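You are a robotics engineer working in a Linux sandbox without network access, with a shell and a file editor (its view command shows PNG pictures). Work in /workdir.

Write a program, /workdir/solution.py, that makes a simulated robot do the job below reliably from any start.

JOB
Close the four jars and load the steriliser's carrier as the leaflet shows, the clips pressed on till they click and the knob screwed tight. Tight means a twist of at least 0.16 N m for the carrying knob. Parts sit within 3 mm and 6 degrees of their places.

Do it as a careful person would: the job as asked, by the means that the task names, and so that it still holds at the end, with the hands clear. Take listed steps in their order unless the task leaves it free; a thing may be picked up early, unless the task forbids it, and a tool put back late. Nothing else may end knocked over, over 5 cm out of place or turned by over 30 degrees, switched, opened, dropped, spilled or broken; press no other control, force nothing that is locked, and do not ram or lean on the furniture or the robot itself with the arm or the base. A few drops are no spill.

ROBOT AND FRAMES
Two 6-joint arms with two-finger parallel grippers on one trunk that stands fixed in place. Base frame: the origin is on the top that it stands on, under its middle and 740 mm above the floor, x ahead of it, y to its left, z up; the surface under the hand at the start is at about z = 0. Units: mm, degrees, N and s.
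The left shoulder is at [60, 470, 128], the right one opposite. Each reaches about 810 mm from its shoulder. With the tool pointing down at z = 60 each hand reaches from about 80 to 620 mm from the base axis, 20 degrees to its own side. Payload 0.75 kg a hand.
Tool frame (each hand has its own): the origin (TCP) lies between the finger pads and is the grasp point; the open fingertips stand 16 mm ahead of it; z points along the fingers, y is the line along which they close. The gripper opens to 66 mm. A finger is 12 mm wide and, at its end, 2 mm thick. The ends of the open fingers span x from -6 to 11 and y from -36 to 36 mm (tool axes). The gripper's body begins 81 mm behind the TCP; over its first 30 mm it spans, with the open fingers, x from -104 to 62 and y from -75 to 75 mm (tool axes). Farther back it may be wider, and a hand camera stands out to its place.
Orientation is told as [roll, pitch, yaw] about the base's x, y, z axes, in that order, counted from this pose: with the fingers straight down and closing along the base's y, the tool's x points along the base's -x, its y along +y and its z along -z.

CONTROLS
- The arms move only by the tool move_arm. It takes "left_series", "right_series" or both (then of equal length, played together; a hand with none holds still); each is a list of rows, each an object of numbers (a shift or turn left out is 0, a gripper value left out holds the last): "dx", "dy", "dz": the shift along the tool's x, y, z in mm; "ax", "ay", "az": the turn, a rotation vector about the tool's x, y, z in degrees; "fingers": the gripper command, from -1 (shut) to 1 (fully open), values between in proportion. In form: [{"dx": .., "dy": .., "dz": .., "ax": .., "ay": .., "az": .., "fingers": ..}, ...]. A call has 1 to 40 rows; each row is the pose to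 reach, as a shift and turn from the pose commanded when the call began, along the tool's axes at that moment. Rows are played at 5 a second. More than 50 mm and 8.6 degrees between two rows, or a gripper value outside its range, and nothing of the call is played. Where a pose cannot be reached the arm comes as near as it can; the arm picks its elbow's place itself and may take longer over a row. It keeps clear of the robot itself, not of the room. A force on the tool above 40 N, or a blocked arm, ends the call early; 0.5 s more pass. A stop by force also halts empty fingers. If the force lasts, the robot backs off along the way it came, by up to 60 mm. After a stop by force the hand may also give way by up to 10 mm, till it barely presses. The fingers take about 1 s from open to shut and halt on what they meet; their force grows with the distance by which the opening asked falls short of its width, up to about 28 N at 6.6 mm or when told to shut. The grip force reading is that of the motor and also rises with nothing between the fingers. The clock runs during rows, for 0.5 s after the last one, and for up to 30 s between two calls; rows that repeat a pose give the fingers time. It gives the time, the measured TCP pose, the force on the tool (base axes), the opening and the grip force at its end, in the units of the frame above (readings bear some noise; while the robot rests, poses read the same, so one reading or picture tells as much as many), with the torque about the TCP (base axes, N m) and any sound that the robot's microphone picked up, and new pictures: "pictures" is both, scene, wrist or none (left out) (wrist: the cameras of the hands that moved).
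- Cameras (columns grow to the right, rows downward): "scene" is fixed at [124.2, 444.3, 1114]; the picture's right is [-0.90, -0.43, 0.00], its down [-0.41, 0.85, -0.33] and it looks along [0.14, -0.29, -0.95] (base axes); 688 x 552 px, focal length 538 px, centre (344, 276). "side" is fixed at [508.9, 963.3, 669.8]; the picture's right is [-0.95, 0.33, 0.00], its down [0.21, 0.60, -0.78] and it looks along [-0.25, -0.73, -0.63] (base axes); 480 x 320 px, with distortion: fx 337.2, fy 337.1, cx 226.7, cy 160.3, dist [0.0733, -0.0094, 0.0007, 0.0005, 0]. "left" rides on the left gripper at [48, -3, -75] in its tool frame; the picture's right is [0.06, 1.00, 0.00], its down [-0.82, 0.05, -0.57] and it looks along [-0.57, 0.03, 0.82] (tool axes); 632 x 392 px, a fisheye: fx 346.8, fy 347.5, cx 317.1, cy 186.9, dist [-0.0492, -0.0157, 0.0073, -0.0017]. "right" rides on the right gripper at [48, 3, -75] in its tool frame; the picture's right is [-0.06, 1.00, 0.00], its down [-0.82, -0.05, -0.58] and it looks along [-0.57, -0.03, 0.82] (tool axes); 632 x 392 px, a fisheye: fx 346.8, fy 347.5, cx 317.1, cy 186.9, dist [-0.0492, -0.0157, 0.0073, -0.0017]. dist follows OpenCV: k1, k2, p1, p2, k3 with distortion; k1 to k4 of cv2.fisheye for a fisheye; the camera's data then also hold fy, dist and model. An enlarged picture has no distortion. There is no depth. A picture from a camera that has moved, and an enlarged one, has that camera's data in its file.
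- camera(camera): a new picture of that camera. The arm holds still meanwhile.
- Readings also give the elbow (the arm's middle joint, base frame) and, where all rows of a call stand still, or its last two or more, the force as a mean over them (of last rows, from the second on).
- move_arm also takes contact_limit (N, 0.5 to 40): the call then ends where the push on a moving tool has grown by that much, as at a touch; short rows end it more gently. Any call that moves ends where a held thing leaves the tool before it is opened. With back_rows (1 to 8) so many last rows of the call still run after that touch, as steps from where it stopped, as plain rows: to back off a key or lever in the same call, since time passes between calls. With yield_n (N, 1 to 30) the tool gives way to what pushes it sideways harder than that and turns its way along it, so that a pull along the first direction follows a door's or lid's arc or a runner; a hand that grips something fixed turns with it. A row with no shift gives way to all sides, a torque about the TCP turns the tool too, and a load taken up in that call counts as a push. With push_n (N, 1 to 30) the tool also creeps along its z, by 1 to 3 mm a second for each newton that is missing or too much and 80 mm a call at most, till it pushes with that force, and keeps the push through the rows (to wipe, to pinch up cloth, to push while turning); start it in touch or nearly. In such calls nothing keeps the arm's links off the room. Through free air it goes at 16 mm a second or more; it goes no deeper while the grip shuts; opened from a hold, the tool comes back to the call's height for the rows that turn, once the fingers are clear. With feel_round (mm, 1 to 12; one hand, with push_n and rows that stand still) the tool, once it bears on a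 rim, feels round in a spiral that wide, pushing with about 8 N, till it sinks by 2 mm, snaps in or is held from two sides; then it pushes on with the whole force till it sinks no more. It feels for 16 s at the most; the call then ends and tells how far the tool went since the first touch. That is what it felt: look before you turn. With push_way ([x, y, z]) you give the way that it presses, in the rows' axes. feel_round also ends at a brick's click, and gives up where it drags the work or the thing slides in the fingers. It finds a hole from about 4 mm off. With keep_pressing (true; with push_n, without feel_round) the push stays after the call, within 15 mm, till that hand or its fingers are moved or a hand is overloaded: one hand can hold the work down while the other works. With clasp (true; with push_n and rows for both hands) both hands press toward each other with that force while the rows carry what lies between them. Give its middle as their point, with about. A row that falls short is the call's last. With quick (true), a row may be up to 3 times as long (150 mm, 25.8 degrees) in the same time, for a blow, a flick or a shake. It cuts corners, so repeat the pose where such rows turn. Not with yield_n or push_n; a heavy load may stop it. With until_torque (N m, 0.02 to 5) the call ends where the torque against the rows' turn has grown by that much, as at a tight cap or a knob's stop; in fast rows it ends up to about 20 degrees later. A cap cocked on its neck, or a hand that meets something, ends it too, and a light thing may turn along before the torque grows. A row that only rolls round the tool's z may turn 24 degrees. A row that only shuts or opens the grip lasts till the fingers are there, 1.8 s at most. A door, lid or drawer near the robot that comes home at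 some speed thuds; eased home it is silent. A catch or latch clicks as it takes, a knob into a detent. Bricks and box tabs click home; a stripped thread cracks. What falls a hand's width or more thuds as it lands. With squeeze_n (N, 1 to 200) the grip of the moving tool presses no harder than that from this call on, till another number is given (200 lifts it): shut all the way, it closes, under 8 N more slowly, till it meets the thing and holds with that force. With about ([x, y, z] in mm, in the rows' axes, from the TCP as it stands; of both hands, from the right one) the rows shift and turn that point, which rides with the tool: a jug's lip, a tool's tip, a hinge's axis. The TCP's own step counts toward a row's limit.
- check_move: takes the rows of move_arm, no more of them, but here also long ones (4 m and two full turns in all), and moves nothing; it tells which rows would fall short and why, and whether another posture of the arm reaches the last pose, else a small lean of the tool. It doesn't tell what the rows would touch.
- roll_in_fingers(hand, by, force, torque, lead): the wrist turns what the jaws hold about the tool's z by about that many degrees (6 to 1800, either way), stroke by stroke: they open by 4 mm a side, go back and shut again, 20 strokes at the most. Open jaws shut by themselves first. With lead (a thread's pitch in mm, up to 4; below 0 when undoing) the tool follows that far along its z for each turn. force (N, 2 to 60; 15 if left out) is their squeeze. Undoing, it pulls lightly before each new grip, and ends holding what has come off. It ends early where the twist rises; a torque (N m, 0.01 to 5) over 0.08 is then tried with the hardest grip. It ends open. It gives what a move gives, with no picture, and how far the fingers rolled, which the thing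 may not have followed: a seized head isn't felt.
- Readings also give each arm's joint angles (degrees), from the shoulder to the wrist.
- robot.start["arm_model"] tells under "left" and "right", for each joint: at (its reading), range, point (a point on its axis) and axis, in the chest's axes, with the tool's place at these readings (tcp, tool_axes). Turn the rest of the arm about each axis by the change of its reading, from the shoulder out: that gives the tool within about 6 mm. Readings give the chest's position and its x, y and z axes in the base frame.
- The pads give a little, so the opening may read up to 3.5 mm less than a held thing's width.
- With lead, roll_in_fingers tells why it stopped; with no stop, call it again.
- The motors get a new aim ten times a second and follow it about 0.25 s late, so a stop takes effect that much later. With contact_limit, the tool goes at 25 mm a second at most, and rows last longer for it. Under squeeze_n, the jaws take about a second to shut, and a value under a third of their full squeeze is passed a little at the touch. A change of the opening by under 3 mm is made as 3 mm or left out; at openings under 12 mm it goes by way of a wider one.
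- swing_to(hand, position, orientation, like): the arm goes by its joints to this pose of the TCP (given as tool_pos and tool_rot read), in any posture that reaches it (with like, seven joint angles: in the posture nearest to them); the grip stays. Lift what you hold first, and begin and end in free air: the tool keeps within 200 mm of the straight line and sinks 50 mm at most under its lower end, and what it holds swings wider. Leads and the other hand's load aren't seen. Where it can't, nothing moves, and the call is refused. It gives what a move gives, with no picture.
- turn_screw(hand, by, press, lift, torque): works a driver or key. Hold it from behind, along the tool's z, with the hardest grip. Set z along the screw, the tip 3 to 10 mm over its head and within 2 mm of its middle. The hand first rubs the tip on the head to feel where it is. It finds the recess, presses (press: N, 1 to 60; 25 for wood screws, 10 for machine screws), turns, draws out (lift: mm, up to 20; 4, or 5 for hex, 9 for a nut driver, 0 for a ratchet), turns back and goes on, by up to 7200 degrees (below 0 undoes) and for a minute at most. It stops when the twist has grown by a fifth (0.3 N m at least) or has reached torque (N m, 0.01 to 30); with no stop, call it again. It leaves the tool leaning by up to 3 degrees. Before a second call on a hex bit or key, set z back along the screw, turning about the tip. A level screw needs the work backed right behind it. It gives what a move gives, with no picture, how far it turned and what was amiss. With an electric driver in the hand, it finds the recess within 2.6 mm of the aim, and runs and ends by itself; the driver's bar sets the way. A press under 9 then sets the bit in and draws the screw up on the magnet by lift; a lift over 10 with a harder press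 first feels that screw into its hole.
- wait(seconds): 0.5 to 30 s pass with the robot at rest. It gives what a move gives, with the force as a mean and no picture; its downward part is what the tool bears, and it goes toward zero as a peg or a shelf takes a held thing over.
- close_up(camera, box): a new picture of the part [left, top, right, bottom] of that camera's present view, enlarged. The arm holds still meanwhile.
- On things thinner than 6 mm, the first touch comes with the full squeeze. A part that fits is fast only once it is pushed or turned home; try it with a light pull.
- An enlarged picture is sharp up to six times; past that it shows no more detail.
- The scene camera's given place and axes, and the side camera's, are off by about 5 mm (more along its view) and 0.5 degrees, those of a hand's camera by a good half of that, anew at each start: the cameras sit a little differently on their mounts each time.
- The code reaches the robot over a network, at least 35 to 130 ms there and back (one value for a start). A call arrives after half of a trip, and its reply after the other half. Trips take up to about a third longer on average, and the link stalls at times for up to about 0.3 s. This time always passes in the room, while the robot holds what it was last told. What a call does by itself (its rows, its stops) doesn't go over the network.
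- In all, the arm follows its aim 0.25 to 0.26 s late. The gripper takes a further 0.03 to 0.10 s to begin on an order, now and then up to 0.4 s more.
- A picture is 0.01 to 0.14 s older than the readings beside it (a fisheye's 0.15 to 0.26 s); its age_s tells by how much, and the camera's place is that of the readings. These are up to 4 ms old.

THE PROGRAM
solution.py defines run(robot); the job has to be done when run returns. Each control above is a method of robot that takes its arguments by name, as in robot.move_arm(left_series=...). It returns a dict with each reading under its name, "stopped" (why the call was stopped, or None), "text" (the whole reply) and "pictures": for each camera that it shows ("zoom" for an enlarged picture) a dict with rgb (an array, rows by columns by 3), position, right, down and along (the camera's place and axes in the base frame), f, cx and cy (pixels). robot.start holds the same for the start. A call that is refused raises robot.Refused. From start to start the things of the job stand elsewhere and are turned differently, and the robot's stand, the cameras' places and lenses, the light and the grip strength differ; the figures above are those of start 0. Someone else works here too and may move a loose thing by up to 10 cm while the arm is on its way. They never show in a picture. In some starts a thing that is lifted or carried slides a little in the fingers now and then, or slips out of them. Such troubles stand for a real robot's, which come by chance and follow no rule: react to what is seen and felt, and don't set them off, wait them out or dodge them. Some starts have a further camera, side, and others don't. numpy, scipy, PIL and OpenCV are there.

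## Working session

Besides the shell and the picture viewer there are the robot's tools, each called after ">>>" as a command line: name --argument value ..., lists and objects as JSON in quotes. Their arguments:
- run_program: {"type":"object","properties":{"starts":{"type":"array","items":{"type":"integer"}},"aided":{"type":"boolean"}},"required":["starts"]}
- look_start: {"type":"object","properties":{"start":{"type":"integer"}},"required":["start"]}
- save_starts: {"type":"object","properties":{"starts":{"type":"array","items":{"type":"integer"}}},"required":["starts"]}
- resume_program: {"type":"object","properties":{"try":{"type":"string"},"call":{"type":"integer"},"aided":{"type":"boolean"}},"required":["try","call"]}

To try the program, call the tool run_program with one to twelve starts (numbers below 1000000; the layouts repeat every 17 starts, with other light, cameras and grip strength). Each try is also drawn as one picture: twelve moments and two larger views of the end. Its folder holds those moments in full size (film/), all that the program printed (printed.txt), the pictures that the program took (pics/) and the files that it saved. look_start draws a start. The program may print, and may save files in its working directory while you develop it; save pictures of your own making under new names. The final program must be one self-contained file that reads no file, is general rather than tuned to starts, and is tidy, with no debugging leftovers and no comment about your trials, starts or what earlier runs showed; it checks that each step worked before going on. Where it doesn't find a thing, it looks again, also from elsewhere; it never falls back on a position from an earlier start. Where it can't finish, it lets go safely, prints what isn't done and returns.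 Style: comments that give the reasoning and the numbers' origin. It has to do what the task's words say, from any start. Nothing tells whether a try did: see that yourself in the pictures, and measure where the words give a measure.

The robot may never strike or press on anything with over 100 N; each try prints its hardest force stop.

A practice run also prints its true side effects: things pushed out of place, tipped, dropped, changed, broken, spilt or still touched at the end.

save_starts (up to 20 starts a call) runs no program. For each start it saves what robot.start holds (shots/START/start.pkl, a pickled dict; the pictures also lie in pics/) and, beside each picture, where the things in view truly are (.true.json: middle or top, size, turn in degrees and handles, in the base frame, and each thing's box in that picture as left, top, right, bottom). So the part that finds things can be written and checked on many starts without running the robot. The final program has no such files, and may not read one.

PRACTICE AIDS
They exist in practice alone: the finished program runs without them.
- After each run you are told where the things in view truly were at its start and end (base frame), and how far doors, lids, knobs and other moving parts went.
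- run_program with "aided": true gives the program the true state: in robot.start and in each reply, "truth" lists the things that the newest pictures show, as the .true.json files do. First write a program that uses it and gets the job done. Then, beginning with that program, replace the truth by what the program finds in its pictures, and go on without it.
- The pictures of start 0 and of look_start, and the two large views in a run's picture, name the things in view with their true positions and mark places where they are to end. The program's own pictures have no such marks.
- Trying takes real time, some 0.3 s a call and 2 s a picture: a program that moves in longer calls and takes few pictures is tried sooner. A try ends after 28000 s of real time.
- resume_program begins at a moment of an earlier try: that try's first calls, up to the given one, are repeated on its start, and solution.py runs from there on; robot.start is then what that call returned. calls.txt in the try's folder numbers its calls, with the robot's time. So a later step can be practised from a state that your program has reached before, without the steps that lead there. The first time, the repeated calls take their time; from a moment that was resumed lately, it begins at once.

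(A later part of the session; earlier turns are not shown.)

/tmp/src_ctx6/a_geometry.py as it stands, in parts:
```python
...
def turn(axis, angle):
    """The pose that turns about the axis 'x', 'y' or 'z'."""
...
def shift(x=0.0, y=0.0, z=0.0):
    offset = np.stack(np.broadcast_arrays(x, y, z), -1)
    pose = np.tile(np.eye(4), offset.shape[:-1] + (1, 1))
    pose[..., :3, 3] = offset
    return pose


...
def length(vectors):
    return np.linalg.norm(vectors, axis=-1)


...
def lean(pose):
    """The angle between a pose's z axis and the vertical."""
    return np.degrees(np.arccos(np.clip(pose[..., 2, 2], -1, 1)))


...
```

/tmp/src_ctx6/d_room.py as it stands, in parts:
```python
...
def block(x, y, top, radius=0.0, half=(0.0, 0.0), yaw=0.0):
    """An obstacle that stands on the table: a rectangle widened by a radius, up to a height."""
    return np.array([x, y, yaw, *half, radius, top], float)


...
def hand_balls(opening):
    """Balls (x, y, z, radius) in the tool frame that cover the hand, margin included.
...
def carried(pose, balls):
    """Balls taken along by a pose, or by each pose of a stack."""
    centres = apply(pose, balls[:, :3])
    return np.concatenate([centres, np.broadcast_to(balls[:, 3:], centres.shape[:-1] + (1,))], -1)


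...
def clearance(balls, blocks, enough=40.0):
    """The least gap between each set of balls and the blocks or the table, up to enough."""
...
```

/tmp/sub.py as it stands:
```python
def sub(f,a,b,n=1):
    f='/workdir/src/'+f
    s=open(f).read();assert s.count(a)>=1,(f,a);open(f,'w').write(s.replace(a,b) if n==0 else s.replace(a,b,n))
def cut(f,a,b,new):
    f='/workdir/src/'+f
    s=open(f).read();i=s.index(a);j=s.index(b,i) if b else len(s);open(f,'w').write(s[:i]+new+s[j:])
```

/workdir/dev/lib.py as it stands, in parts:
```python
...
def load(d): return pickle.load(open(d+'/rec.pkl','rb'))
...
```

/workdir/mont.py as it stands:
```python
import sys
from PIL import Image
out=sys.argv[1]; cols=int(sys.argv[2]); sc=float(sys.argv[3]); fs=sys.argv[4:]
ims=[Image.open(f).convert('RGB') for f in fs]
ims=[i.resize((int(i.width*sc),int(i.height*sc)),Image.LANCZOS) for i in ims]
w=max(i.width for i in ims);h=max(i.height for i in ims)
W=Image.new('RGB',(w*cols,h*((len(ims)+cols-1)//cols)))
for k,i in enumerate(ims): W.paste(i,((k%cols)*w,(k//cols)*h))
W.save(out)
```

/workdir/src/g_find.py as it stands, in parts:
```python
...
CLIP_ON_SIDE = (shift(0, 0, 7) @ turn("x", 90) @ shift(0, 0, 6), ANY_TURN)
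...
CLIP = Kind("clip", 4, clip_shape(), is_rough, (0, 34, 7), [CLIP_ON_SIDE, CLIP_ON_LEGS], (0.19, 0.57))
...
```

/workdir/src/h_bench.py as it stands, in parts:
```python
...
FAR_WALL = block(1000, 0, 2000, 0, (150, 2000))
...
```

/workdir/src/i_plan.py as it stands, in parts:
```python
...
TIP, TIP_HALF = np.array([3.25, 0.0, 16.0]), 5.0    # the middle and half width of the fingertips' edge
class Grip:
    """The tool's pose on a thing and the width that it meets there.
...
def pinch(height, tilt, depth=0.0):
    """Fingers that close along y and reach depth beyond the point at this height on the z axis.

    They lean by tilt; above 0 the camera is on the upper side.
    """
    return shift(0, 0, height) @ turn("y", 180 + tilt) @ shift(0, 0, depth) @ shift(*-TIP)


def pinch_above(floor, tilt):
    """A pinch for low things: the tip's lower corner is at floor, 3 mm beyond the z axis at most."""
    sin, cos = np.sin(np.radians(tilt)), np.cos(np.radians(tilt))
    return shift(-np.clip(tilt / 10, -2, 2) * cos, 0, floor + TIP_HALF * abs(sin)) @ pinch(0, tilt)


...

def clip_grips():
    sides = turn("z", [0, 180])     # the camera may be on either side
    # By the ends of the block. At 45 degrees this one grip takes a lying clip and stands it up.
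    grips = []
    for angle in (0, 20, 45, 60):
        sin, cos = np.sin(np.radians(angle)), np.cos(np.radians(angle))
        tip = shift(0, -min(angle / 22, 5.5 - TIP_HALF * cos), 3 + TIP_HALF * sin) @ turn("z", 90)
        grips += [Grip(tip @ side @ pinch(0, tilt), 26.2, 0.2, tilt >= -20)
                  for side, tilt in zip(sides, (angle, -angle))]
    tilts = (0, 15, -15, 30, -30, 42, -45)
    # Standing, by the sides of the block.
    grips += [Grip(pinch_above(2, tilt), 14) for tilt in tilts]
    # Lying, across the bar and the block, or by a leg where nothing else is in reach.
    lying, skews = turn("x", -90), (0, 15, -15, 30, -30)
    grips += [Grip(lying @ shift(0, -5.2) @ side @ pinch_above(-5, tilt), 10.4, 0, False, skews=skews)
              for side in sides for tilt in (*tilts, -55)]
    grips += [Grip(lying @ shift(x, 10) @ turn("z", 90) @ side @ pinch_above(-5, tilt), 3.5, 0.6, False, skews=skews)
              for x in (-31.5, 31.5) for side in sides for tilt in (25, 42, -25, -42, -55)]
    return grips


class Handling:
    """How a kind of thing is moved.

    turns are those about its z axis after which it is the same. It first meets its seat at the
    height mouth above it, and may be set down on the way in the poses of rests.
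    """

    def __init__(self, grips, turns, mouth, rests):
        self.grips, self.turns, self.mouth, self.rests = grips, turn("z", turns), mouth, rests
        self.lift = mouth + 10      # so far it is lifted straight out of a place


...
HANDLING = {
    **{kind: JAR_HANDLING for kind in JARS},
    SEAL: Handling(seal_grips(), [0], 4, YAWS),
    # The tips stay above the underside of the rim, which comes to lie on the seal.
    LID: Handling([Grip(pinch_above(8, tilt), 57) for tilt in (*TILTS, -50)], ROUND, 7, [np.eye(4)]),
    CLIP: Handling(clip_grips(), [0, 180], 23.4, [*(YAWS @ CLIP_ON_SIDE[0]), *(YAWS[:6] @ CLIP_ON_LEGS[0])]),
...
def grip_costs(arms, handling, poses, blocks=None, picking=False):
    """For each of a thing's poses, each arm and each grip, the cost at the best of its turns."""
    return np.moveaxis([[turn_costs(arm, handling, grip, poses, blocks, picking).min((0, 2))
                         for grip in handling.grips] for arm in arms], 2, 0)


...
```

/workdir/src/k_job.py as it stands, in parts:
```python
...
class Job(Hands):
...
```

```bash
cd /workdir; for s in 19 24 34; do echo == $s; grep -E "plan|PLACED|TROUBLE|gripped|CLIP|PULL|TIGHT" runs/030_start$s/out.txt | awk '/PLACED lid/{n++} n>=4' | cut -c1-230 | head -70; done
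```

```text
== 19
[473] PLACED lid [ 0.16 -0.08  0.62] -0.18668047934440324 0.04088911640904549 t 700.7
[473] plan [('right', 27, 30, [225.0, 117.0]), ('left', 4, 45, [354.0, -13.0])] 4.3
[488] gripped 10.9 30.9 skew 0 off [-0.06  0.68 -0.59  0.27  0.18 -0.26]
[499] plan [('left', 4, 45, [354.0, -13.0])] 2.45
[513] gripped 26.9 30.9 skew 0 off [-0.09 -0.41 -0.33 -0.22  0.12 -0.2 ]
[530] CLIP [ 0.96 -0.89  2.66] -0.2595745491043999 0.6028596142314194
[545] PLACED clip [0. 0. 0.] 0.0 0.0 t 819.1
[545] plan [('right', 7, 60, [150.0, 160.0]), ('left', 12, 30, [446.0, -9.0])] 4.17
[557] gripped 26.9 31.6 skew 0 off [-0.82  1.37 -0.4  -0.05  0.29 -0.54]
[571] plan [('left', 12, 30, [446.0, -9.0])] 1.56
[583] gripped 13.0 30.9 skew 0 off [-0.04 -0.13 -1.4   0.17  0.13  0.05]
[606] CLIP [-0.36 -0.56  2.91] -0.6085605867992427 0.9444833742865328
[618] PLACED clip [-0.  0.  0.] 0.0 0.0 t 932.8
[618] plan [('right', 44, 48, [110.0, -200.0]), ('right', 8, 0, [449.0, -102.0])] 3.92
[633] TROUBLE the right arm was stopped: stopped (right hand): the force on the tool passed its limit at 44 N (the readings are from after the stop); the commanded pose is now the measured one ['  File "solution.py", line 1815, in
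[633] plan [('right', 35, 35, [510.0, -400.0]), ('right', 8, 0, [356.0, -107.0])] 4.25
[644] gripped 0.0 24.1 skew 0 off [ 0.53  2.56 -1.55 -0.11  0.   -0.19]
[649] TROUBLE the clip is no longer held as it was ['  File "solution.py", line 1850, in carry', '    ~~~~~~~~~~^^', '    raise Trouble(f"the {self.thing.kind.name} is no longer held as it was")']
[667] plan [('right', 34, 48, [110.0, -200.0]), ('right', 8, 0, [449.0, -102.0])] 3.94
[677] TROUBLE the right arm was stopped: stopped (right hand): the force on the tool passed its limit at 48 N (the readings are from after the stop); the commanded pose is now the measured one ['  File "solution.py", line 1815, in
[677] plan [('right', 35, 35, [510.0, -400.0]), ('right', 8, 0, [356.0, -107.0])] 4.35
[696] gripped 0.0 24.5 skew 0 off [-0.36 -0.48 -0.27 -0.04  0.28 -0.36]
[701] TROUBLE the clip is no longer held as it was ['  File "solution.py", line 1850, in carry', '    ~~~~~~~~~~^^', '    raise Trouble(f"the {self.thing.kind.name} is no longer held as it was")']
[713] plan [('right', 44, 48, [110.0, -200.0]), ('right', 8, 0, [449.0, -102.0])] 4.12
[724] TROUBLE the right arm was stopped: stopped (right hand): the force on the tool passed its limit at 44 N (the readings are from after the stop); the commanded pose is now the measured one ['  File "solution.py", line 1815, in
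[724] plan [('right', 45, 35, [510.0, -400.0]), ('right', 8, 0, [356.0, -107.0])] 4.73
[731] TROUBLE the clip is not where it was ['  File "solution.py", line 1801, in look_at', '           ~~~~~~~~~~~~^^^^^^^^^^^^^^^^^^^^^^^^^^^^^', '    raise Lost(thing)']
[734] plan [('right', 35, 35, [510.0, -400.0]), ('right', 8, 0, [356.0, -107.0])] 4.74
[743] gripped 0.0 24.3 skew 0 off [-0.41 -0.26 -0.58  0.05 -0.09  0.15]
[748] TROUBLE the clip is no longer held as it was ['  File "solution.py", line 1850, in carry', '    ~~~~~~~~~~^^', '    raise Trouble(f"the {self.thing.kind.name} is no longer held as it was")']
[764] plan [('right', 18, 30, [473.0, -405.0]), ('right', 4, 45, [356.0, -107.0])] 4.91
[777] gripped 10.9 31.0 skew -30 off [ 0.07 -0.41 -0.2   0.04  0.18 -0.05]
[789] plan [('right', 4, 45, [356.0, -107.0])] 2.48
[800] gripped 26.9 30.4 skew 0 off [ 0.48  0.42  0.34  0.15 -0.01  0.13]
[818] TROUBLE the seal is not where it was ['  File "solution.py", line 2096, in press_clip', '                                                      ~~~~~~~~~~~~^^^^^^^^^^^^^^^^^^^^^^^^^^^^', '    raise Lost(thing)']
== 24
[456] PLACED lid [-0.44 -0.28 -1.34] -0.11599046816283476 0.4644616351787343 t 655.5
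[456] plan [('left', 7, 60, [390.0, 360.0]), ('left', 9, 15, [456.0, 53.0])] 3.54
[466] gripped 26.7 33.0 skew 0 off [-1.04 -0.85  0.11  0.18 -0.39 -0.29]
[477] plan [('left', 9, 15, [456.0, 53.0])] 1.22
[486] gripped 13.2 32.3 skew 0 off [ 0.46 -0.42 -0.97  0.25  0.05 -0.34]
[504] TROUBLE the seal is not where it was ['  File "solution.py", line 2096, in press_clip', '                                                      ~~~~~~~~~~~~^^^^^^^^^^^^^^^^^^^^^^^^^^^^', '    raise Lost(thing)']
[512] plan [('left', 10, 15, [455.0, 53.0])] 1.21
[524] gripped 13.2 33.3 skew 0 off [-0.94 -0.07 -2.21  0.08 -0.1  -0.22]
[540] CLIP [-0.2  -0.52  1.36] 0.1490076367134492 0.38661344116066065
[554] PLACED clip [0. 0. 0.] 0.0 0.0 t 798.6
[554] plan [('right', 4, 45, [470.0, -400.0]), ('right', 9, 15, [454.0, -40.0])] 3.52
[568] gripped 26.7 32.9 skew 0 off [-0.83  0.13  0.64  0.15  0.24  0.21]
[578] plan [('right', 9, 15, [454.0, -40.0])] 1.36
[586] gripped 13.2 33.1 skew 0 off [-0.14 -0.61 -0.99  0.16  0.06 -0.4 ]
[608] TROUBLE the seal is not where it was ['  File "solution.py", line 2096, in press_clip', '                                                      ~~~~~~~~~~~~^^^^^^^^^^^^^^^^^^^^^^^^^^^^', '    raise Lost(thing)']
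[618] plan [('right', 12, 30, [454.0, -40.0])] 1.53
[630] gripped 12.9 32.8 skew 0 off [ 0.66  0.92 -0.04 -0.1   0.11 -0.26]
[646] CLIP [ 1.06 -1.09  2.34] -1.1080650088407538 0.7475518496479953
[658] PLACED clip [0. 0. 0.] 0.0 0.0 t 948.5
[658] plan [('right', 6, 60, [362.0, 54.0])] 2.81
[667] gripped 26.7 33.8 skew 0 off [ 0.53  0.08  0.48 -0.02 -0.09 -0.08]
[688] TROUBLE the seal is not where it was ['  File "solution.py", line 2096, in press_clip', '                                                      ~~~~~~~~~~~~^^^^^^^^^^^^^^^^^^^^^^^^^^^^', '    raise Lost(thing)']
[695] plan [('left', 8, 0, [362.0, 54.0])] 1.06
[705] gripped 13.2 32.9 skew 0 off [-0.67  0.2  -1.71  0.05 -0.11 -0.12]
[722] TROUBLE the seal is not where it was ['  File "solution.py", line 2096, in press_clip', '                                                      ~~~~~~~~~~~~^^^^^^^^^^^^^^^^^^^^^^^^^^^^', '    raise Lost(thing)']
[730] plan [('left', 10, 15, [362.0, 54.0])] 1.2
[740] gripped 13.2 33.1 skew 0 off [-0.27 -0.48 -1.49  0.02 -0.17 -0.15]
[757] TROUBLE the seal is not where it was ['  File "solution.py", line 2096, in press_clip', '                                                      ~~~~~~~~~~~~^^^^^^^^^^^^^^^^^^^^^^^^^^^^', '    raise Lost(thing)']
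[765] plan [('left', 9, 15, [362.0, 54.0])] 1.25
[775] gripped 13.2 32.7 skew 0 off [ 0.25  0.28 -2.16 -0.29  0.04 -0.1 ]
[793] CLIP [0.63 1.6  1.27] 1.1234826557313227 0.6289931741297045
[802] PLACED clip [0. 0. 0.] 0.0 0.0 t 1162.7
[802] plan [('right', 6, 60, [359.0, -39.0])] 2.73
[815] gripped 26.7 32.8 skew 0 off [ 1.25 -0.27  0.38 -0.16  0.37 -0.01]
[832] CLIP [-0.53  1.04  1.83] 0.08076991305190973 0.917804110776674
[843] PLACED clip [0. 0. 0.] 0.0 0.0 t 1226.3
[843] plan [('right', 4, 20, [408.0, 8.0])] 2.31
[853] gripped 32.7 33.1 skew 0 off [ 0.12  0.11 -0.16  0.2   0.08 -0.01]
[868] PULL 0.47390041703468455 [-6.3, -9.2, -24.3] 31.5
[871] PLACED knob [-3.82 -2.64  7.04] -4.7167208114346835 11.598078479516417 t 1258.5
[879] TROUBLE the knob is not where it was ['  File "solution.py", line 1801, in look_at', '           ~~~~~~~~~~~~^^^^^^^^^^^^^^^^^^^^^^^^^^^^^', '    raise Lost(thing)']
[894] TROUBLE the knob is not where it was ['  File "solution.py", line 1801, in look_at', '           ~~~~~~~~~~~~^^^^^^^^^^^^^^^^^^^^^^^^^^^^^', '    raise Lost(thing)']
[908] TROUBLE the knob is not where it was ['  File "solution.py", line 1801, in look_at', '           ~~~~~~~~~~~~^^^^^^^^^^^^^^^^^^^^^^^^^^^^^', '    raise Lost(thing)']
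== 34
[440] PLACED lid [-1.23  0.96  0.53] -0.6935774369405863 0.08549114805091579 t 669.6
[440] plan [('right', 47, 48, [390.0, -440.0]), ('right', 9, 15, [422.0, -2.0])] 3.93
[457] TROUBLE the right arm was stopped: stopped (right hand): the force on the tool passed its limit at 43 N (the readings are from after the stop); the commanded pose is now the measured one ['  File "solution.py", line 1815, in
[457] plan [('right', 4, 45, [327.0, -3.0])] 2.84
[471] gripped 0.0 25.7 skew 0 off [ 1.51  3.18 -1.67 -0.57 -0.41 -1.16]
[473] TROUBLE the clip was missed ['  File "solution.py", line 2003, in fetch', '    ~~~~~~~~~^^^^^^^^^^^^^^^^^^^^^^^^', '    raise Trouble(f"the {thing.kind.name} was missed")']
[473] plan [('right', 35, 35, [110.0, 160.0]), ('left', 8, 0, [329.0, 94.0])] 4.77
[478] TROUBLE the clip is not where it was ['  File "solution.py", line 1801, in look_at', '           ~~~~~~~~~~~~^^^^^^^^^^^^^^^^^^^^^^^^^^^^^', '    raise Lost(thing)']
[481] plan [('right', 46, 25, [185.0, 157.0]), ('left', 4, 45, [329.0, 94.0])] 5.6
[482] TROUBLE the right hand has no room to look ['  File "solution.py", line 1800, in look_at', '                           ~~~~~~~^^^^^^^^^^^^^^^^^^^^^^^^^^^^^^^^^^^^^^^^^^^^^^^^^^^^^^^^^^^^^^^^^^^^^^^^^^^^^^^^^^^', '    raise T
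[482] plan [('right', 44, 48, [390.0, -440.0]), ('right', 9, 15, [422.0, -2.0])] 4.14
[498] TROUBLE the right arm was stopped: stopped (right hand): the force on the tool passed its limit at 46 N (the readings are from after the stop); the commanded pose is now the measured one ['  File "solution.py", line 1815, in
[498] plan [('right', 7, 60, [390.0, -320.0]), ('right', 9, 15, [422.0, -2.0])] 3.88
[504] TROUBLE the clip is not where it was ['  File "solution.py", line 1801, in look_at', '           ~~~~~~~~~~~~^^^^^^^^^^^^^^^^^^^^^^^^^^^^^', '    raise Lost(thing)']
[507] plan [('right', 6, 60, [327.0, -3.0])] 2.76
[519] gripped 26.8 33.0 skew 0 off [-0.76  1.34 -0.7  -0.29 -0.29 -0.29]
[543] TROUBLE the seal is not where it was ['  File "solution.py", line 2096, in press_clip', '                                                      ~~~~~~~~~~~~^^^^^^^^^^^^^^^^^^^^^^^^^^^^', '    raise Lost(thing)']
[551] plan [('right', 10, 15, [327.0, -3.0])] 1.18
[561] gripped 12.8 33.2 skew 0 off [ 0.14  0.37 -1.05  0.3   0.07 -0.01]
[578] TROUBLE the seal is not where it was ['  File "solution.py", line 2096, in press_clip', '                                                      ~~~~~~~~~~~~^^^^^^^^^^^^^^^^^^^^^^^^^^^^', '    raise Lost(thing)']
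```

```bash
cd /workdir; ls runs | tail -20; ls runs/030_start19 | head -20; ls runs/030_start19/*.snap runs/030_start24/*.snap runs/030_start34/*.snap | tr '\n' ' '; df -h /workdir | tail -1; ls shots
```

```text
015_start0
015_start19
016_start0
016_start19
017_start19
018_start19
019_start19
020_start19
021_start19
022_start19
023_start19
024_start19
025_start19
026_start19
027_start19
028_start19
029_start19
030_start19
030_start24
030_start34
calls.txt
film
film.png
out.txt
pics
printed.txt
rec.pkl
s0071.snap
s0087.snap
s0099.snap
s0119.snap
s0131.snap
s0148.snap
s0164.snap
s0181.snap
s0191.snap
s0212.snap
s0231.snap
s0247.snap
s0276.snap
runs/030_start19/s0071.snap runs/030_start19/s0087.snap runs/030_start19/s0099.snap runs/030_start19/s0119.snap runs/030_start19/s0131.snap runs/030_start19/s0148.snap runs/030_start19/s0164.snap runs/030_start19/s0181.snap runs/030_start19/s0191.snap runs/030_start19/s0212.snap runs/030_start19/s0231.snap runs/030_start19/s0247.snap runs/030_start19/s0276.snap runs/030_start19/s0292.snap runs/030_start19/s0309.snap runs/030_start19/s0326.snap runs/030_start19/s0359.snap runs/030_start19/s0378.snap runs/030_start19/s0388.snap runs/030_start19/s0406.snap runs/030_start19/s0414.snap runs/030_start19/s0435.snap runs/030_start19/s0445.snap runs/030_start19/s0461.snap runs/030_start19/s0473.snap runs/030_start19/s0520.snap runs/030_start19/s0545.snap runs/030_start19/s0590.snap runs/030_start19/s0618.snap runs/030_start19/s0633.snap runs/030_start19/s0649.snap runs/030_start19/s0677.snap runs/030_start19/s0701.snap runs/030_start19/s0724.snap runs/030_start19/s0731.snap runs/030_start19/s0748.snap runs/030_start19/s0807.snap runs/030_start19/s0818.snap runs/030_start24/s0070.snap runs/030_start24/s0088.snap runs/030_start24/s0098.snap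 runs/030_start24/s0112.snap runs/030_start24/s0124.snap runs/030_start24/s0141.snap runs/030_start24/s0149.snap runs/030_start24/s0164.snap runs/030_start24/s0172.snap runs/030_start24/s0191.snap runs/030_start24/s0212.snap runs/030_start24/s0227.snap runs/030_start24/s0244.snap runs/030_start24/s0254.snap runs/030_start24/s0278.snap runs/030_start24/s0303.snap runs/030_start24/s0319.snap runs/030_start24/s0352.snap runs/030_start24/s0367.snap runs/030_start24/s0375.snap runs/030_start24/s0400.snap runs/030_start24/s0408.snap runs/030_start24/s0423.snap runs/030_start24/s0433.snap runs/030_start24/s0448.snap runs/030_start24/s0456.snap runs/030_start24/s0493.snap runs/030_start24/s0504.snap runs/030_start24/s0530.snap runs/030_start24/s0554.snap runs/030_start24/s0593.snap runs/030_start24/s0608.snap runs/030_start24/s0636.snap runs/030_start24/s0658.snap runs/030_start24/s0675.snap runs/030_start24/s0688.snap runs/030_start24/s0711.snap runs/030_start24/s0722.snap runs/030_start24/s0746.snap runs/030_start24/s0757.snap runs/030_start24/s0781.snap runs/030_start24/s0802.snap runs/030_start24/s0822.snap runs/030_start24/s0843.snap runs/030_start24/s0859.snap runs/030_start24/s0871.snap runs/030_start24/s0879.snap runs/030_start24/s0894.snap runs/030_start24/s0908.snap runs/030_start34/s0067.snap runs/030_start34/s0087.snap runs/030_start34/s0097.snap runs/030_start34/s0111.snap runs/030_start34/s0121.snap runs/030_start34/s0136.snap runs/030_start34/s0146.snap runs/030_start34/s0162.snap runs/030_start34/s0170.snap runs/030_start34/s0188.snap runs/030_start34/s0205.snap runs/030_start34/s0224.snap runs/030_start34/s0241.snap runs/030_start34/s0256.snap runs/030_start34/s0277.snap runs/030_start34/s0323.snap runs/030_start34/s0342.snap runs/030_start34/s0356.snap runs/030_start34/s0364.snap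 runs/030_start34/s0378.snap runs/030_start34/s0388.snap runs/030_start34/s0403.snap runs/030_start34/s0413.snap runs/030_start34/s0432.snap runs/030_start34/s0440.snap runs/030_start34/s0457.snap runs/030_start34/s0473.snap runs/030_start34/s0478.snap runs/030_start34/s0482.snap runs/030_start34/s0498.snap runs/030_start34/s0504.snap runs/030_start34/s0526.snap runs/030_start34/s0543.snap runs/030_start34/s0567.snap runs/030_start34/s0578.snap /dev/vda        252G  4.8G   77G   6% /
0
1
10
11
12
13
14
15
16
2
3
4
5
6
7
8
9
```

```bash
cd /workdir; ls -la /tmp/det.pkl /tmp/sub.py; cp /tmp/det.pkl dev/det.pkl; cp /tmp/sub.py dev/sub.py; cat > dev/p4.py <<'E'
exec(open('dev/lib.py').read())
D=pickle.load(open('dev/det.pkl','rb'))
print(sorted(D))
for s in range(17):
    T=json.load(open(f'shots/{s}/pics/'+[f for f in sorted(os.listdir(f'shots/{s}/pics')) if 'scene' in f and 'true' in f][0]))
    if s==0: print(str(T)[:600])
    T=T if isinstance(T,list) else T['things']
    far=[]
    for t in T:
        c=np.array(t.get('centre',t.get('middle')));r=min(length(c[:2]-[60,y]) for y in(470,-470))
        if r>590: far.append((t['name'],c[:2].round().tolist(),round(r)))
    print(s,far)
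for s in sorted(D):
    print(s,[(n,p[:2,3].round().tolist(),round(min(length(p[:2,3]-[60,y]) for y in(470,-470)))) for n,p in D[s] if n in('clip','knob')])
E
python3 dev/p4.py
```

```text
-rw-r--r-- 1 agent agent 34561 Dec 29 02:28 /tmp/det.pkl
-rw-r--r-- 1 agent agent   301 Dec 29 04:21 /tmp/sub.py
[18, 19, 20, 22, 23, 24, 25, 29, 32, 33]
{'time_s': 0.0, 'things': [{'name': 'jar carrier', 'centre': [374.0, 45.0, 74.0], 'size': [214.0, 214.0, 147.0], 'yaw': -92.0, 'tilt': 0, 'foot_top_z': [0.0, 147.0], 'box': [268, 191, 363, 282]}, {'name': 'cherry jar', 'centre': [193.0, 301.0, 41.0], 'size': [57.0, 57.0, 81.0], 'yaw': -99.0, 'tilt': 0, 'foot_top_z': [0.0, 81.0], 'box': [330, 356, 353, 388]}, {'name': 'rubber seal', 'centre': [223.0, -137.0, 18.0], 'size': [68.0, 57.0, 4.0], 'yaw': 178.0, 'tilt': 0, 'foot_top_z': [16.0, 20.0], 'box': [395, 182, 424, 205]}, {'name': 'glass lid', 'centre': [552.0, 182.0, 9.0], 'size': [57.0, 57.0
0 [('damson jar', [554.0, 74.0], 633), ('preserving thermometer', [573.0, -157.0], 601), ('spring clip', [649.0, -237.0], 633), ('spring clip', [551.0, -19.0], 667)]
1 [('preserving thermometer', [568.0, -118.0], 618)]
2 [('spring clip', [581.0, -41.0], 675)]
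3 [('spring clip', [618.0, 0.0], 730)]
4 [('damson jar', [642.0, -10.0], 742), ('preserving thermometer', [610.0, -116.0], 654)]
5 [('glass lid', [620.0, 37.0], 708), ('spring clip', [605.0, -65.0], 679)]
6 [('bean jar', [549.0, 52.0], 643), ('preserving thermometer', [591.0, -75.0], 662)]
7 [('damson jar', [594.0, 17.0], 700), ('preserving thermometer', [618.0, -137.0], 650), ('spring clip', [698.0, -325.0], 654)]
8 [('preserving thermometer', [554.0, -121.0], 605)]
9 [('preserving thermometer', [555.0, -121.0], 606), ('spring clip', [618.0, 49.0], 699), ('spring clip', [644.0, -17.0], 739)]
10 [('damson jar', [514.0, -40.0], 625)]
11 [('spring clip', [627.0, -89.0], 683)]
12 [('glass lid', [543.0, -72.0], 626), ('spring clip', [615.0, 8.0], 722)]
13 [('spring clip', [650.0, -128.0], 682), ('spring clip', [600.0, 12.0], 708)]
14 [('spring clip', [597.0, -32.0], 693)]
15 [('spring clip', [574.0, -104.0], 631)]
16 [('preserving thermometer', [576.0, -114.0], 627)]
18 [('knob', [622.0, -272.0], 596), ('clip', [77.0, -174.0], 297), ('clip', [461.0, -404.0], 406), ('clip', [453.0, -472.0], 393), ('clip', [375.0, -170.0], 435)]
19 [('knob', [439.0, -532.0], 384), ('clip', [396.0, -323.0], 367), ('clip', [185.0, -167.0], 328), ('clip', [583.0, -42.0], 676), ('clip', [666.0, -159.0], 682)]
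20 [('knob', [407.0, -121.0], 493), ('clip', [603.0, -1.0], 717), ('clip', [359.0, -223.0], 388), ('clip', [183.0, -2.0], 484), ('clip', [661.0, -105.0], 703)]
22 [('knob', [478.0, -296.0], 453), ('clip', [134.0, -57.0], 420), ('clip', [630.0, -70.0], 696), ('clip', [422.0, -144.0], 487), ('clip', [459.0, -425.0], 402)]
23 [('knob', [310.0, -131.0], 421), ('clip', [550.0, -238.0], 542), ('clip', [172.0, -34.0], 450), ('clip', [410.0, -311.0], 384), ('clip', [382.0, -181.0], 432)]
24 [('knob', [496.0, -159.0], 535), ('clip', [172.0, 19.0], 465), ('clip', [397.0, -216.0], 422), ('clip', [692.0, -334.0], 647), ('clip', [534.0, -446.0], 474)]
25 [('knob', [433.0, -355.0], 390), ('clip', [429.0, -123.0], 506), ('clip', [81.0, -254.0], 218), ('clip', [139.0, -20.0], 457), ('clip', [603.0, 60.0], 680)]
29 [('knob', [377.0, -125.0], 469), ('clip', [109.0, -133.0], 340), ('clip', [556.0, -297.0], 525), ('clip', [615.0, 2.0], 726), ('clip', [445.0, -235.0], 451)]
32 [('knob', [406.0, -504.0], 347), ('clip', [363.0, -386.0], 314), ('clip', [713.0, -145.0], 729), ('clip', [235.0, -118.0], 393), ('clip', [571.0, -110.0], 625)]
33 [('knob', [425.0, -200.0], 454), ('clip', [26.0, -311.0], 163), ('clip', [513.0, -331.0], 474), ('clip', [472.0, -410.0], 417), ('clip', [564.0, -248.0], 550)]
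```

```bash
cd /workdir; cat > /tmp/e1.py <<'E'
exec(open('/tmp/sub.py').read())
cut('i_plan.py','def clip_grips():','class Handling:','''def clip_grips():
    sides = turn("z", [0, 180])     # the camera may be on either side
    # By the ends of the block, 3 mm from the bar. At 45 degrees this takes a lying clip and stands it up.
    grips = []
    for angle in (0, 20, 45, 60):
        sin, cos = np.sin(np.radians(angle)), np.cos(np.radians(angle))
        tip = shift(0, -min(angle / 22, 5.5 - TIP_HALF * cos), 4 + TIP_HALF * sin) @ turn("z", 90)
        grips += [Grip(tip @ side @ pinch(0, tilt), 26.2, 0.2, tilt >= -20, skews=(0, 10, -10))
                  for side, tilt in zip(sides, (angle, -angle))]
    tilts = (0, 15, -15, 30, -30, 42, -45, 52)
    # Standing, by the sides of the block.
    grips += [Grip(pinch_above(2, tilt), 14) for tilt in tilts]
    # Lying, across the bar and the block, or from the open side by a leg.
    lying, skews = turn("x", -90), (0, 15, -15, 30, -30)
    grips += [Grip(lying @ shift(0, -5.2) @ side @ pinch_above(-5, tilt), 10.4, 0, False, skews=skews)
              for side in sides for tilt in tilts]
    grips += [Grip(lying @ shift(x, 13) @ turn("z", 90) @ side @ pinch_above(-5, way * tilt), 3.5, 0.6, False, skews=skews)
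              for x in (-31.5, 31.5) for side, way in zip(sides, (1, -1)) for tilt in (30, 42, 52)]
    return grips


''')
E
python3 /tmp/e1.py; cat > dev/p5.py <<'E'
exec(open('dev/lib.py').read())
st=pickle.load(open('shots/0/start.pkl','rb'))
b=Job(type('R',(),{'start':st}));H=HANDLING[CLIP];arm=b.arms[1]
for r in (600,640,680,700,720,740,760):
    yaws=np.arange(0,360,10)
    P=shift(60+r*np.cos(.7),-470+r*np.sin(.7))@turn('z',yaws+np.degrees(.7))@CLIP_ON_SIDE[0]
    c=grip_costs([arm],H,P,[FAR_WALL],True)[:,0]
    print(r,' '.join('%2d'%x.argmin() if np.isfinite(x.min()) else ' .' for x in c))
    print('   ',' '.join('%2d'%(10*x.min()) if np.isfinite(x.min()) else ' .' for x in c))
for i,g in enumerate(H.grips):
    # gap of hand to table when lying
    T=CLIP_ON_SIDE[0]@g.pose
    print(i,round(180-float(lean(T))),round(float(clearance(carried(shift(0,0,3)@T,hand_balls(g.opening)),[])),1),end=' | ')
E
python3 dev/p5.py
```

```text
600 18 18 18 18 18 18 25 20 41 35 35 28 17 26 26 26 26 26 26 26 26 26 26 26 26 26 26  6 18 18 18 18 18 18 18 18
     1  1  1  1  1  1  2  3  5  6  5  3  2  1  1  1  1  1  1  1  1  1  1  1  1  1  2  4  2  1  1  1  1  1  1  1
640 20 20 20 20 20 27 35 35 41 41 35 41 41 19 28 28 28 28 28 28 17 17 28 28  6  6  6  6  6  6  6 20 20 25 25 20
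     2  2  2  2  3  4  5  5  5  5  5  5  5  4  3  2  2  2  2  2  2  2  2  3  3  3  3  3  3  3  3  3  2  2  2  2
680 20 20 27 29 29 35 35 35 35 35 41 41 41 41 21 21 19 28 28 28 28 19 21  7  6  6  6  6  6  6  6  7 29 27 20 20
     3  3  4  5  6  6  6  5  5  6  5  5  6  6  6  5  4  3  3  3  3  4  5  6  4  4  3  3  3  4  4  6  5  4  3  3
700 22 29 29 29 33 36 32 32 35 41 41 38 38 42 39 21 21 21 30 30 21 21 21  4  4  7  6  6  6  7  4  4 29 29 29 22
     6  5  6  7 10  8  7  7  7  7  7  7  7  8 10  7  6  5  6  6  5  5  7  8  7  5  4  4  4  5  7  8  7  5  5  6
720 22 29 22 22 36 33 36 36 36 36 42 42 42 39 42 30 30 21 30 30 21 30 21  4  4  4  4  4  4  4  4  4 29 22 29 22
     6  6  7 11 12 10  8  8  8  8  8  8  8 10 12 11  7  6  6  6  6  8 10 11  8  7  7  7  7  7  8 11 10  8  6  6
740 22  .  . 33 37 33 37 33 36 43 42 39 43 39 43 39  .  . 30 30 30 30 30  .  4  4  4  4  4  4  4  . 22 22 22 22
     8  .  . 17 16 13 12 10 10 12 10 10 12 13 16 17  .  .  8  8 11 12 15  . 12  9  8  7  8  9 12  . 15 12 11  8
760  .  .  .  . 37 37 37 37 37 37 43 43 43 43 43  .  .  .  .  .  .  .  .  .  .  .  .  .  .  .  .  .  .  .  .  .
     .  .  .  . 19 16 16 13 13 13 13 13 16 16 19  .  .  .  .  .  .  .  .  .  .  .  .  .  .  .  .  .  .  .  .  .
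0 90 -53.8 | 1 90 -112.2 | 2 70 -17.2 | 3 70 -63.7 | 4 45 3.7 | 5 45 3.7 | 6 30 4.0 | 7 30 4.0 | 8 90 -71.0 | 9 90 -71.0 | 10 90 -71.0 | 11 90 -71.0 | 12 90 -71.0 | 13 90 -71.0 | 14 90 -71.0 | 15 90 -71.0 | 16 0 4.2 | 17 15 4.2 | 18 15 4.2 | 19 30 4.2 | 20 30 4.2 | 21 42 4.2 | 22 45 4.2 | 23 52 -13.6 | 24 0 4.2 | 25 15 4.2 | 26 15 4.2 | 27 30 4.2 | 28 30 4.2 | 29 42 4.2 | 30 45 4.2 | 31 52 -13.6 | 32 30 4.2 | 33 42 4.2 | 34 52 -13.6 | 35 30 4.2 | 36 42 4.2 | 37 52 4.2 | 38 30 4.2 | 39 42 4.2 | 40 52 -13.6 | 41 30 4.2 | 42 42 4.2 | 43 52 4.2 | 
```

```bash
cd /workdir; for s in 19 24 34; do echo == $s; grep -E "  down|  settle|gripped" runs/030_start$s/out.txt | cut -c1-70 | awk '/settle/{last=$0;n++;next} {if(n){print "   ",n,last;n=0}; print}' | grep -B1 -A3 "down 17.1" | head -40; done; grep -h gripped runs/030_start*/out.txt | awk '{print $3,$4}' | sort -n | tr '\n' ';'
```

```text
== 19
    1 [522]   settle [-0.1  -0.24 -0.08]
[523]   down 17.1 [-0.01  0.14 17.42] [0.8, -1.6, 3.7] None None
[524]   down 7.8 [0.1  0.09 8.03] [0.4, -1.5, 2.5] None None
[525]   down -1.5 [ 0.27 -0.65  2.59] [-0.6, -0.8, 6.9] None None
    3 [556]   settle [-0.1   0.09  0.26]
--
    4 [598]   settle [ 0.29  0.25 -0.21]
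[599]   down 17.1 [ 0.39  0.66 16.99] [0.9, -0.5, 3.5] None None
[600]   down 7.8 [-0.07  1.27  7.09] [-0.1, -1.5, 4.0] None None
[601]   down -1.5 [ 1.   -0.55  2.21] [5.9, -3.3, 10.9] None None
    3 [643]   settle [-0.02  1.12 -0.4 ]
--
    1 [809]   settle [-0.26  0.45 -0.35]
[810]   down 17.1 [-1.27  0.87 17.33] [0.3, 1.4, 3.9] None None
[811]   down 7.8 [-1.13  1.04  7.44] [-1.1, 2.0, 3.7] None None
[812]   down -1.5 [-0.25  1.48  0.47] [0.6, 1.7, 5.1] None None
== 24
    1 [495]   settle [0.01 0.23 0.78]
[496]   down 17.1 [ 0.64  0.25 21.13] [11.5, -11.8, 2.3] None None
[497]   down 7.8 [ 0.35  0.72 10.74] [12.8, -12.1, 2.0] None None
[498]   down -1.5 [0.92 0.03 3.03] [11.4, -9.9, 2.9] None None
    2 [523]   settle [-0.18  0.11  0.41]
--
    1 [532]   settle [-0.06  0.24  0.09]
[533]   down 17.1 [-0.02 -0.22 18.09] [13.5, -11.4, 1.6] None None
[534]   down 7.8 [-0.21 -0.15  7.6 ] [14.7, -12.0, 1.2] None None
[535]   down -1.5 [ 0.63 -0.42  4.34] [13.4, -10.8, 4.6] None None
    2 [567]   settle [-0.35  0.99 -0.12]
--
    3 [599]   settle [-0.46  0.5  -0.33]
[600]   down 17.1 [ 0.    0.71 16.97] [18.5, 18.6, 4.1] None None
[601]   down 7.8 [ 0.72 -0.08  7.08] [17.2, 17.9, 2.7] None None
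[602]   down -1.5 [ 0.89 -0.42  1.92] [15.5, 16.3, 5.5] None None
    2 [629]   settle [-0.85  0.06 -0.24]
--
    1 [638]   settle [-0.47  0.31  0.29]
[639]   down 17.1 [-0.8   0.16 16.75] [1.6, 2.2, 3.9] None None
[640]   down 7.8 [-0.37  0.2   7.01] [2.9, 2.5, 4.0] None None
[641]   down -1.5 [1.   0.75 2.35] [4.8, 3.1, 9.5] None None
    2 [666]   settle [-0.05 -0.13  0.38]
--
    2 [679]   settle [-0.53  0.26 -0.43]
[680]   down 17.1 [ 0.45 -0.29 18.21] [-0.1, 2.0, 2.9] None None
[681]   down 7.8 [-0.22 -0.75  6.25] [-0.1, -2.1, 1.9] None None
[682]   down -1.5 [ 0.58 -0.34  2.77] [-0.6, -0.5, 5.8] None None
    1 [704]   settle [-0.46  0.57 -0.14]
--
    1 [713]   settle [ 0.35  0.05 -0.03]
[714]   down 17.1 [ 0.58  0.09 17.69] [-0.3, -0.7, 3.3] None None
[715]   down 7.8 [0.6  0.17 8.39] [-0.4, -1.4, 2.6] None None
[716]   down -1.5 [ 1.11 -0.6   2.32] [2.5, -4.1, 11.7] None None
    1 [739]   settle [ 0.82  0.03 -0.11]
--
    1 [748]   settle [ 0.18  0.42 -0.32]
[749]   down 17.1 [ 0.01  0.41 17.48] [0.5, 0.7, 3.8] None None
[750]   down 7.8 [0.64 0.89 7.27] [0.0, -0.3, 3.5] None None
[751]   down -1.5 [1.74 0.14 2.33] [3.1, -1.8, 11.9] None None
== 34
    4 [534]   settle [-0.24  0.26 -1.34]
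[535]   down 17.1 [-0.83 -0.27 14.16] [-0.6, 0.1, 3.0] None None
[536]   down 7.8 [-0.74 -0.67  5.71] [0.0, 2.2, 2.9] None None
[537]   down -1.5 [0.34 1.03 2.5 ] [-1.3, 1.6, 7.0] None None
    1 [560]   settle [-0.18 -0.3  -0.39]
--
    1 [569]   settle [-0.23 -0.04 -0.01]
[570]   down 17.1 [ 0.11  0.02 16.81] [0.3, 1.5, 3.6] None None
[571]   down 7.8 [0.06 0.49 7.14] [-0.8, -0.8, 2.0] None None
[572]   down -1.5 [0.55 2.09 2.78] [3.8, 5.6, 11.7] None None
0.0 24.1;0.0 24.3;0.0 24.5;0.0 25.7;3.9 31.3;3.9 32.5;4.2 32.8;4.2 33.2;4.3 32.8;4.5 33.7;4.7 32.8;4.7 33.3;4.8 32.5;8.8 32.4;8.8 33.2;9.0 30.9;9.0 31.2;9.0 31.5;10.9 30.9;10.9 31.0;12.8 33.2;12.9 32.8;13.0 30.9;13.2 32.3;13.2 32.7;13.2 32.9;13.2 33.1;13.2 33.1;13.2 33.3;26.7 32.8;26.7 32.9;26.7 33.0;26.7 33.8;26.8 33.0;26.9 30.4;26.9 30.9;26.9 31.6;32.7 33.1;54.7 30.8;54.7 31.2;54.7 32.9;55.0 30.8;55.2 32.7;55.2 32.8;55.4 30.6;55.4 31.0;55.4 31.5;55.4 32.8;55.4 33.1;55.4 33.1;55.5 32.8;55.5 33.3;55.6 33.0;55.8 32.9;55.9 30.9;55.9 30.9;56.0 32.5;56.0 33.5;56.2 32.8;56.4 32.2;56.4 32.7;56.4 32.8;
```

```bash
cd /workdir; cat > /tmp/st.py <<'E'
import re,glob,numpy as np,collections
runs=[];cur=[]
for f in glob.glob('runs/030_start*/out.txt'):
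    for l in open(f):
        if '  settle' in l: cur.append([float(x) for x in re.findall(r'-?\d+\.\d*',l.split('settle')[1])])
        elif cur: runs.append((np.array(cur),l.split()[1]));cur=[]
for k in set(r[1] for r in runs):
    R=[r[0] for r in runs if r[1]==k]
    print(k,len(R),'tries',sorted(collections.Counter(map(len,R)).items()),'first rms',np.sqrt(np.mean([r[0]**2 for r in R],0)).round(2),'last',np.sqrt(np.mean([r[-1]**2 for r in R],0)).round(2), 'first med',np.median([abs(r[0]) for r in R],0))
E
python3 /tmp/st.py; sed -n '/^\[843\] plan/,$p' runs/030_start24/out.txt | cut -c1-200 | head -50
```

```text
press 19 tries [(1, 16), (2, 2), (3, 1)] first rms [0.45 0.4  1.01] last [0.34 0.31 0.74] first med [0.32 0.23 0.47]
measure 2 tries [(1, 2)] first rms [0.54 0.41 0.21] last [0.54 0.41 0.21] first med [0.5  0.35 0.18]
down 61 tries [(1, 24), (2, 24), (3, 8), (4, 3), (5, 2)] first rms [0.82 0.77 1.18] last [0.28 0.27 0.59] first med [0.54 0.29 0.54]
gripped 62 tries [(1, 42), (2, 14), (3, 5), (5, 1)] first rms [0.88 0.84 1.18] last [0.44 0.46 0.47] first med [0.325 0.495 0.38 ]
TROUBLE 5 tries [(1, 3), (4, 1), (5, 1)] first rms [ 4.91  4.8  11.9 ] last [ 4.89  4.75 11.75] first med [ 6.04  3.59 11.8 ]
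[843] plan [('right', 4, 20, [408.0, 8.0])] 2.31
[846] measure knob moved [-0.54  1.47  0.28 -2.02  0.9  -0.66] score 0.58 seen 1.00
[848] measure knob moved [ 0.86 -2.38  0.84  0.37  0.01  0.33] score 0.71 seen 1.00
[850]   settle [ 0.86 -0.86  0.28]
[852]   settle [-0.07  0.18  0.37]
[853] gripped 32.7 33.1 skew 0 off [ 0.12  0.11 -0.16  0.2   0.08 -0.01]
[854] in hand knob [ 0.27 -0.13 -0.92 -0.01 -0.69 -0.08] score 0.53 0.59 seen 0.52 open 32.7 [ 1.   -0.22 -1.76  0.16  0.19 -0.19]
[857] measure carrier moved [-0.14 -0.32  0.12 -0.04  0.06 -0.06] score 0.80 seen 0.24
[859] in hand knob [-0.24 -0.14 -0.22  0.06 -0.9  -0.04] score 0.69 0.71 seen 0.52 open 32.7 [ 0.4  -0.28 -0.97  0.45 -0.07 -0.39]
[861]   settle [-0.48  0.59 -0.94]
[863]   settle [-0.31  0.51 -0.73]
[864]   down 9.8 [ 0.28  0.49 11.3 ] [14.0, 19.3, 5.1] None None
[865]   down 4.5 [0.75 1.37 8.57] [11.1, 16.1, 2.1] None None
[867]   roll 28.4 0.08 [408.96   8.64 163.16] [14.3, 17.9, 2.7] None None
[868] PULL 0.47390041703468455 [-6.3, -9.2, -24.3] 31.5
[871] PLACED knob [-3.82 -2.64  7.04] -4.7167208114346835 11.598078479516417 t 1258.5
[878] measure knob moved [ 0.77 -1.78  2.33 -1.62 -0.68  1.91] score 0.52 seen 1.00
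[879] measure knob moved [ 0.9  -1.94  2.3  -1.44 -1.75  7.  ] score 0.52 seen 1.00
[879] TROUBLE the knob is not where it was ['  File "solution.py", line 1801, in look_at', '           ~~~~~~~~~~~~^^^^^^^^^^^^^^^^^^^^^^^^^^^^^', '    raise Lost(thing)']
[888] carrier now [ 0.13  0.3   0.    0.    0.   -0.02] 0.684481972867205
[893] measure knob moved [ 0.85 -2.29  2.24 -1.8  -0.72  0.93] score 0.51 seen 1.00
[894] measure knob moved [ 0.81 -2.17  2.27 -1.91 -0.9   0.86] score 0.50 seen 1.00
[894] TROUBLE the knob is not where it was ['  File "solution.py", line 1801, in look_at', '           ~~~~~~~~~~~~^^^^^^^^^^^^^^^^^^^^^^^^^^^^^', '    raise Lost(thing)']
[902] carrier now [ 0. -0.  0.  0.  0. -0.] 0.6933635483915966
[907] measure knob moved [ 0.78 -1.95  2.13 -1.47 -0.67  0.75] score 0.51 seen 1.00
[908] measure knob moved [ 0.9  -1.01  2.92 -2.16 -1.44 -6.49] score 0.50 seen 1.00
[908] TROUBLE the knob is not where it was ['  File "solution.py", line 1801, in look_at', '           ~~~~~~~~~~~~^^^^^^^^^^^^^^^^^^^^^^^^^^^^^', '    raise Lost(thing)']
[908] Traceback (most recent call last):
  File "solution.py", line 2334, in run
    try: _run(_rec)
         ~~~~^^^^^^
  File "solution.py", line 2267, in run
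    job.work()
    ~~~~~~~~^^
  File "solution.py", line 2261, in work
    self.attempt(self.tighten_knob, 3)
    ~~~~~~~~~~~~^^^^^^^^^^^^^^^^^^^^^^
  File "solution.py", line 2214, in attempt
    raise trouble
  File "solution.py", line 2206, in attempt
    return action()
  File "solution.py", line 2174, in tighten_knob
    knob.pose = self.look_at(arm, knob, tool, 4)
                ~~~~~~~~~~~~^^^^^^^^^^^^^^^^^^^^
  File "solution.py", line 1801, in look_at
    return self.measure(arm, thing, spread, settled)
           ~~~~~~~~~~~~^^^^^^^^^^^^^^^^^^^^^^^^^^^^^
  File "solution.py", line 1782, in measure
    raise Lost(thing)
<run_path>.Lost: the knob is not where it was
```

```bash
cd /workdir; for s in 19 24; do echo == $s; awk '/CLIP/{p=1} /PLACED/{p=0} p' runs/030_start$s/out.txt | grep -E "press|CLIP" | cut -c1-120; done
```

```text
== 19
[530] CLIP [ 0.96 -0.89  2.66] -0.2595745491043999 0.6028596142314194
[537]   press [-0.49 -0.85  3.58] [8.1, -12.1, 4.7] None None
[538]   press [-0.61 -0.64  3.38] [6.3, -9.9, 6.9] None None
[539]   press [-1.26  0.32  3.38] [-2.8, 5.5, 2.4] None None
[540]   press [-1.26  0.32  3.28] [5.4, -7.8, 13.9] None None
[541]   press [-1.37  0.52  3.18] [-3.8, 4.1, 10.5] None None
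[542]   press [-1.34  0.49  3.08] [4.9, -8.1, 19.9] None None
[543]   press [-1.34  0.49  2.98] [-0.1, 1.1, 20.0] None None
[544]   press [-1.11  0.06  2.18] [4.4, -8.2, 28.6] None snap
[544]   press [-1.11  0.06  2.18] [4.4, -8.2, 28.6] None snap
[606] CLIP [-0.36 -0.56  2.91] -0.6085605867992427 0.9444833742865328
[612]   press [0.55 0.1  3.64] [13.4, -14.4, 4.3] None None
[613]   press [ 0.44 -0.05  3.46] [11.1, -10.2, 6.8] None None
[614]   press [0.3  0.08 3.31] [8.8, -9.6, 9.7] None None
[615]   press [-0.46  0.35  3.37] [4.2, -4.7, 10.6] None None
[616]   press [-0.59  0.45  3.16] [1.0, -1.2, 12.7] None None
[617]   press [-0.38  0.38  2.25] [-3.3, 4.4, 12.7] None snap
[617]   press [-0.38  0.38  2.25] [-3.3, 4.4, 12.7] None snap
== 24
[540] CLIP [-0.2  -0.52  1.36] 0.1490076367134492 0.38661344116066065
[546]   press [-0.2  -0.28  3.43] [13.3, -12.8, 5.4] None None
[547]   press [-0.32 -0.1   3.3 ] [9.0, -7.6, 5.4] None None
[548]   press [-0.38  0.02  3.1 ] [1.8, -2.0, 4.5] None None
[549]   press [-0.55  0.18  2.88] [1.8, -2.4, 9.0] None None
[550]   press [-0.78  0.42  2.79] [-6.6, 5.8, 8.7] None None
[551]   press [-0.88  0.42  2.69] [1.9, -2.6, 17.7] None None
[552]   press [-1.09  0.62  2.6 ] [-2.6, 2.8, 17.8] None None
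[553]   press [-0.57  0.28  1.69] [8.4, -8.2, 28.6] None snap
[553]   press [-0.57  0.28  1.69] [8.4, -8.2, 28.6] None snap
[646] CLIP [ 1.06 -1.09  2.34] -1.1080650088407538 0.7475518496479953
[651]   press [ 0.91 -0.18  3.8 ] [14.2, 13.8, 4.7] None None
[652]   press [ 0.79 -0.16  3.82] [2.0, 2.2, 2.7] None None
[653]   press [ 0.7  -0.36  3.72] [4.0, 4.0, 7.0] None None
[654]   press [ 0.47 -0.55  3.52] [-2.0, -2.0, 8.1] None None
[655]   press [ 0.38 -0.75  3.42] [7.8, 7.7, 17.0] None None
[656]   press [ 0.48 -0.85  3.32] [6.5, 6.3, 19.5] None None
[657]   press [ 0.39 -0.86  2.52] [6.3, 6.6, 22.4] None snap
[657]   press [ 0.39 -0.86  2.52] [6.3, 6.6, 22.4] None snap
[793] CLIP [0.63 1.6  1.27] 1.1234826557313227 0.6289931741297045
[799]   press [ 0.25 -0.69  3.37] [2.7, -4.6, 14.5] None None
[800]   press [ 0.15 -0.72  3.32] [-3.0, 4.1, 11.8] None None
[801]   press [-0.27 -0.26  1.86] [-4.5, 7.5, 15.7] None snap
[801]   press [-0.27 -0.26  1.86] [-4.5, 7.5, 15.7] None snap
[832] CLIP [-0.53  1.04  1.83] 0.08076991305190973 0.917804110776674
[837]   press [-0.05  0.15  3.38] [11.2, 16.0, 5.4] None None
[838]   press [0.02 0.17 3.41] [9.7, 14.4, 8.6] None None
[839]   press [-0.32 -0.05  3.5 ] [-0.6, -1.0, 3.9] None None
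[840]   press [-0.49 -0.02  3.32] [4.7, 6.5, 11.4] None None
[841]   press [-0.57 -0.32  3.12] [6.9, 11.1, 18.1] None None
[842]   press [-0.87 -0.44  2.11] [-3.6, -5.1, 15.3] None snap
[842]   press [-0.87 -0.44  2.11] [-3.6, -5.1, 15.3] None snap
```

```bash
cd /workdir/runs/030_start24; python3 ../../mont.py /tmp/m.png 4 0.6 v0846* v0848* v0854* v0859* v0878* v0893* v0857* v0907*; ls v08[4-9]*
```

```text
v0846_161.jpg
v0848_162.jpg
v0854_163.jpg
v0857_164.jpg
v0859_165.jpg
v0878_166.jpg
v0879_167.jpg
v0893_168.jpg
v0894_169.jpg
```

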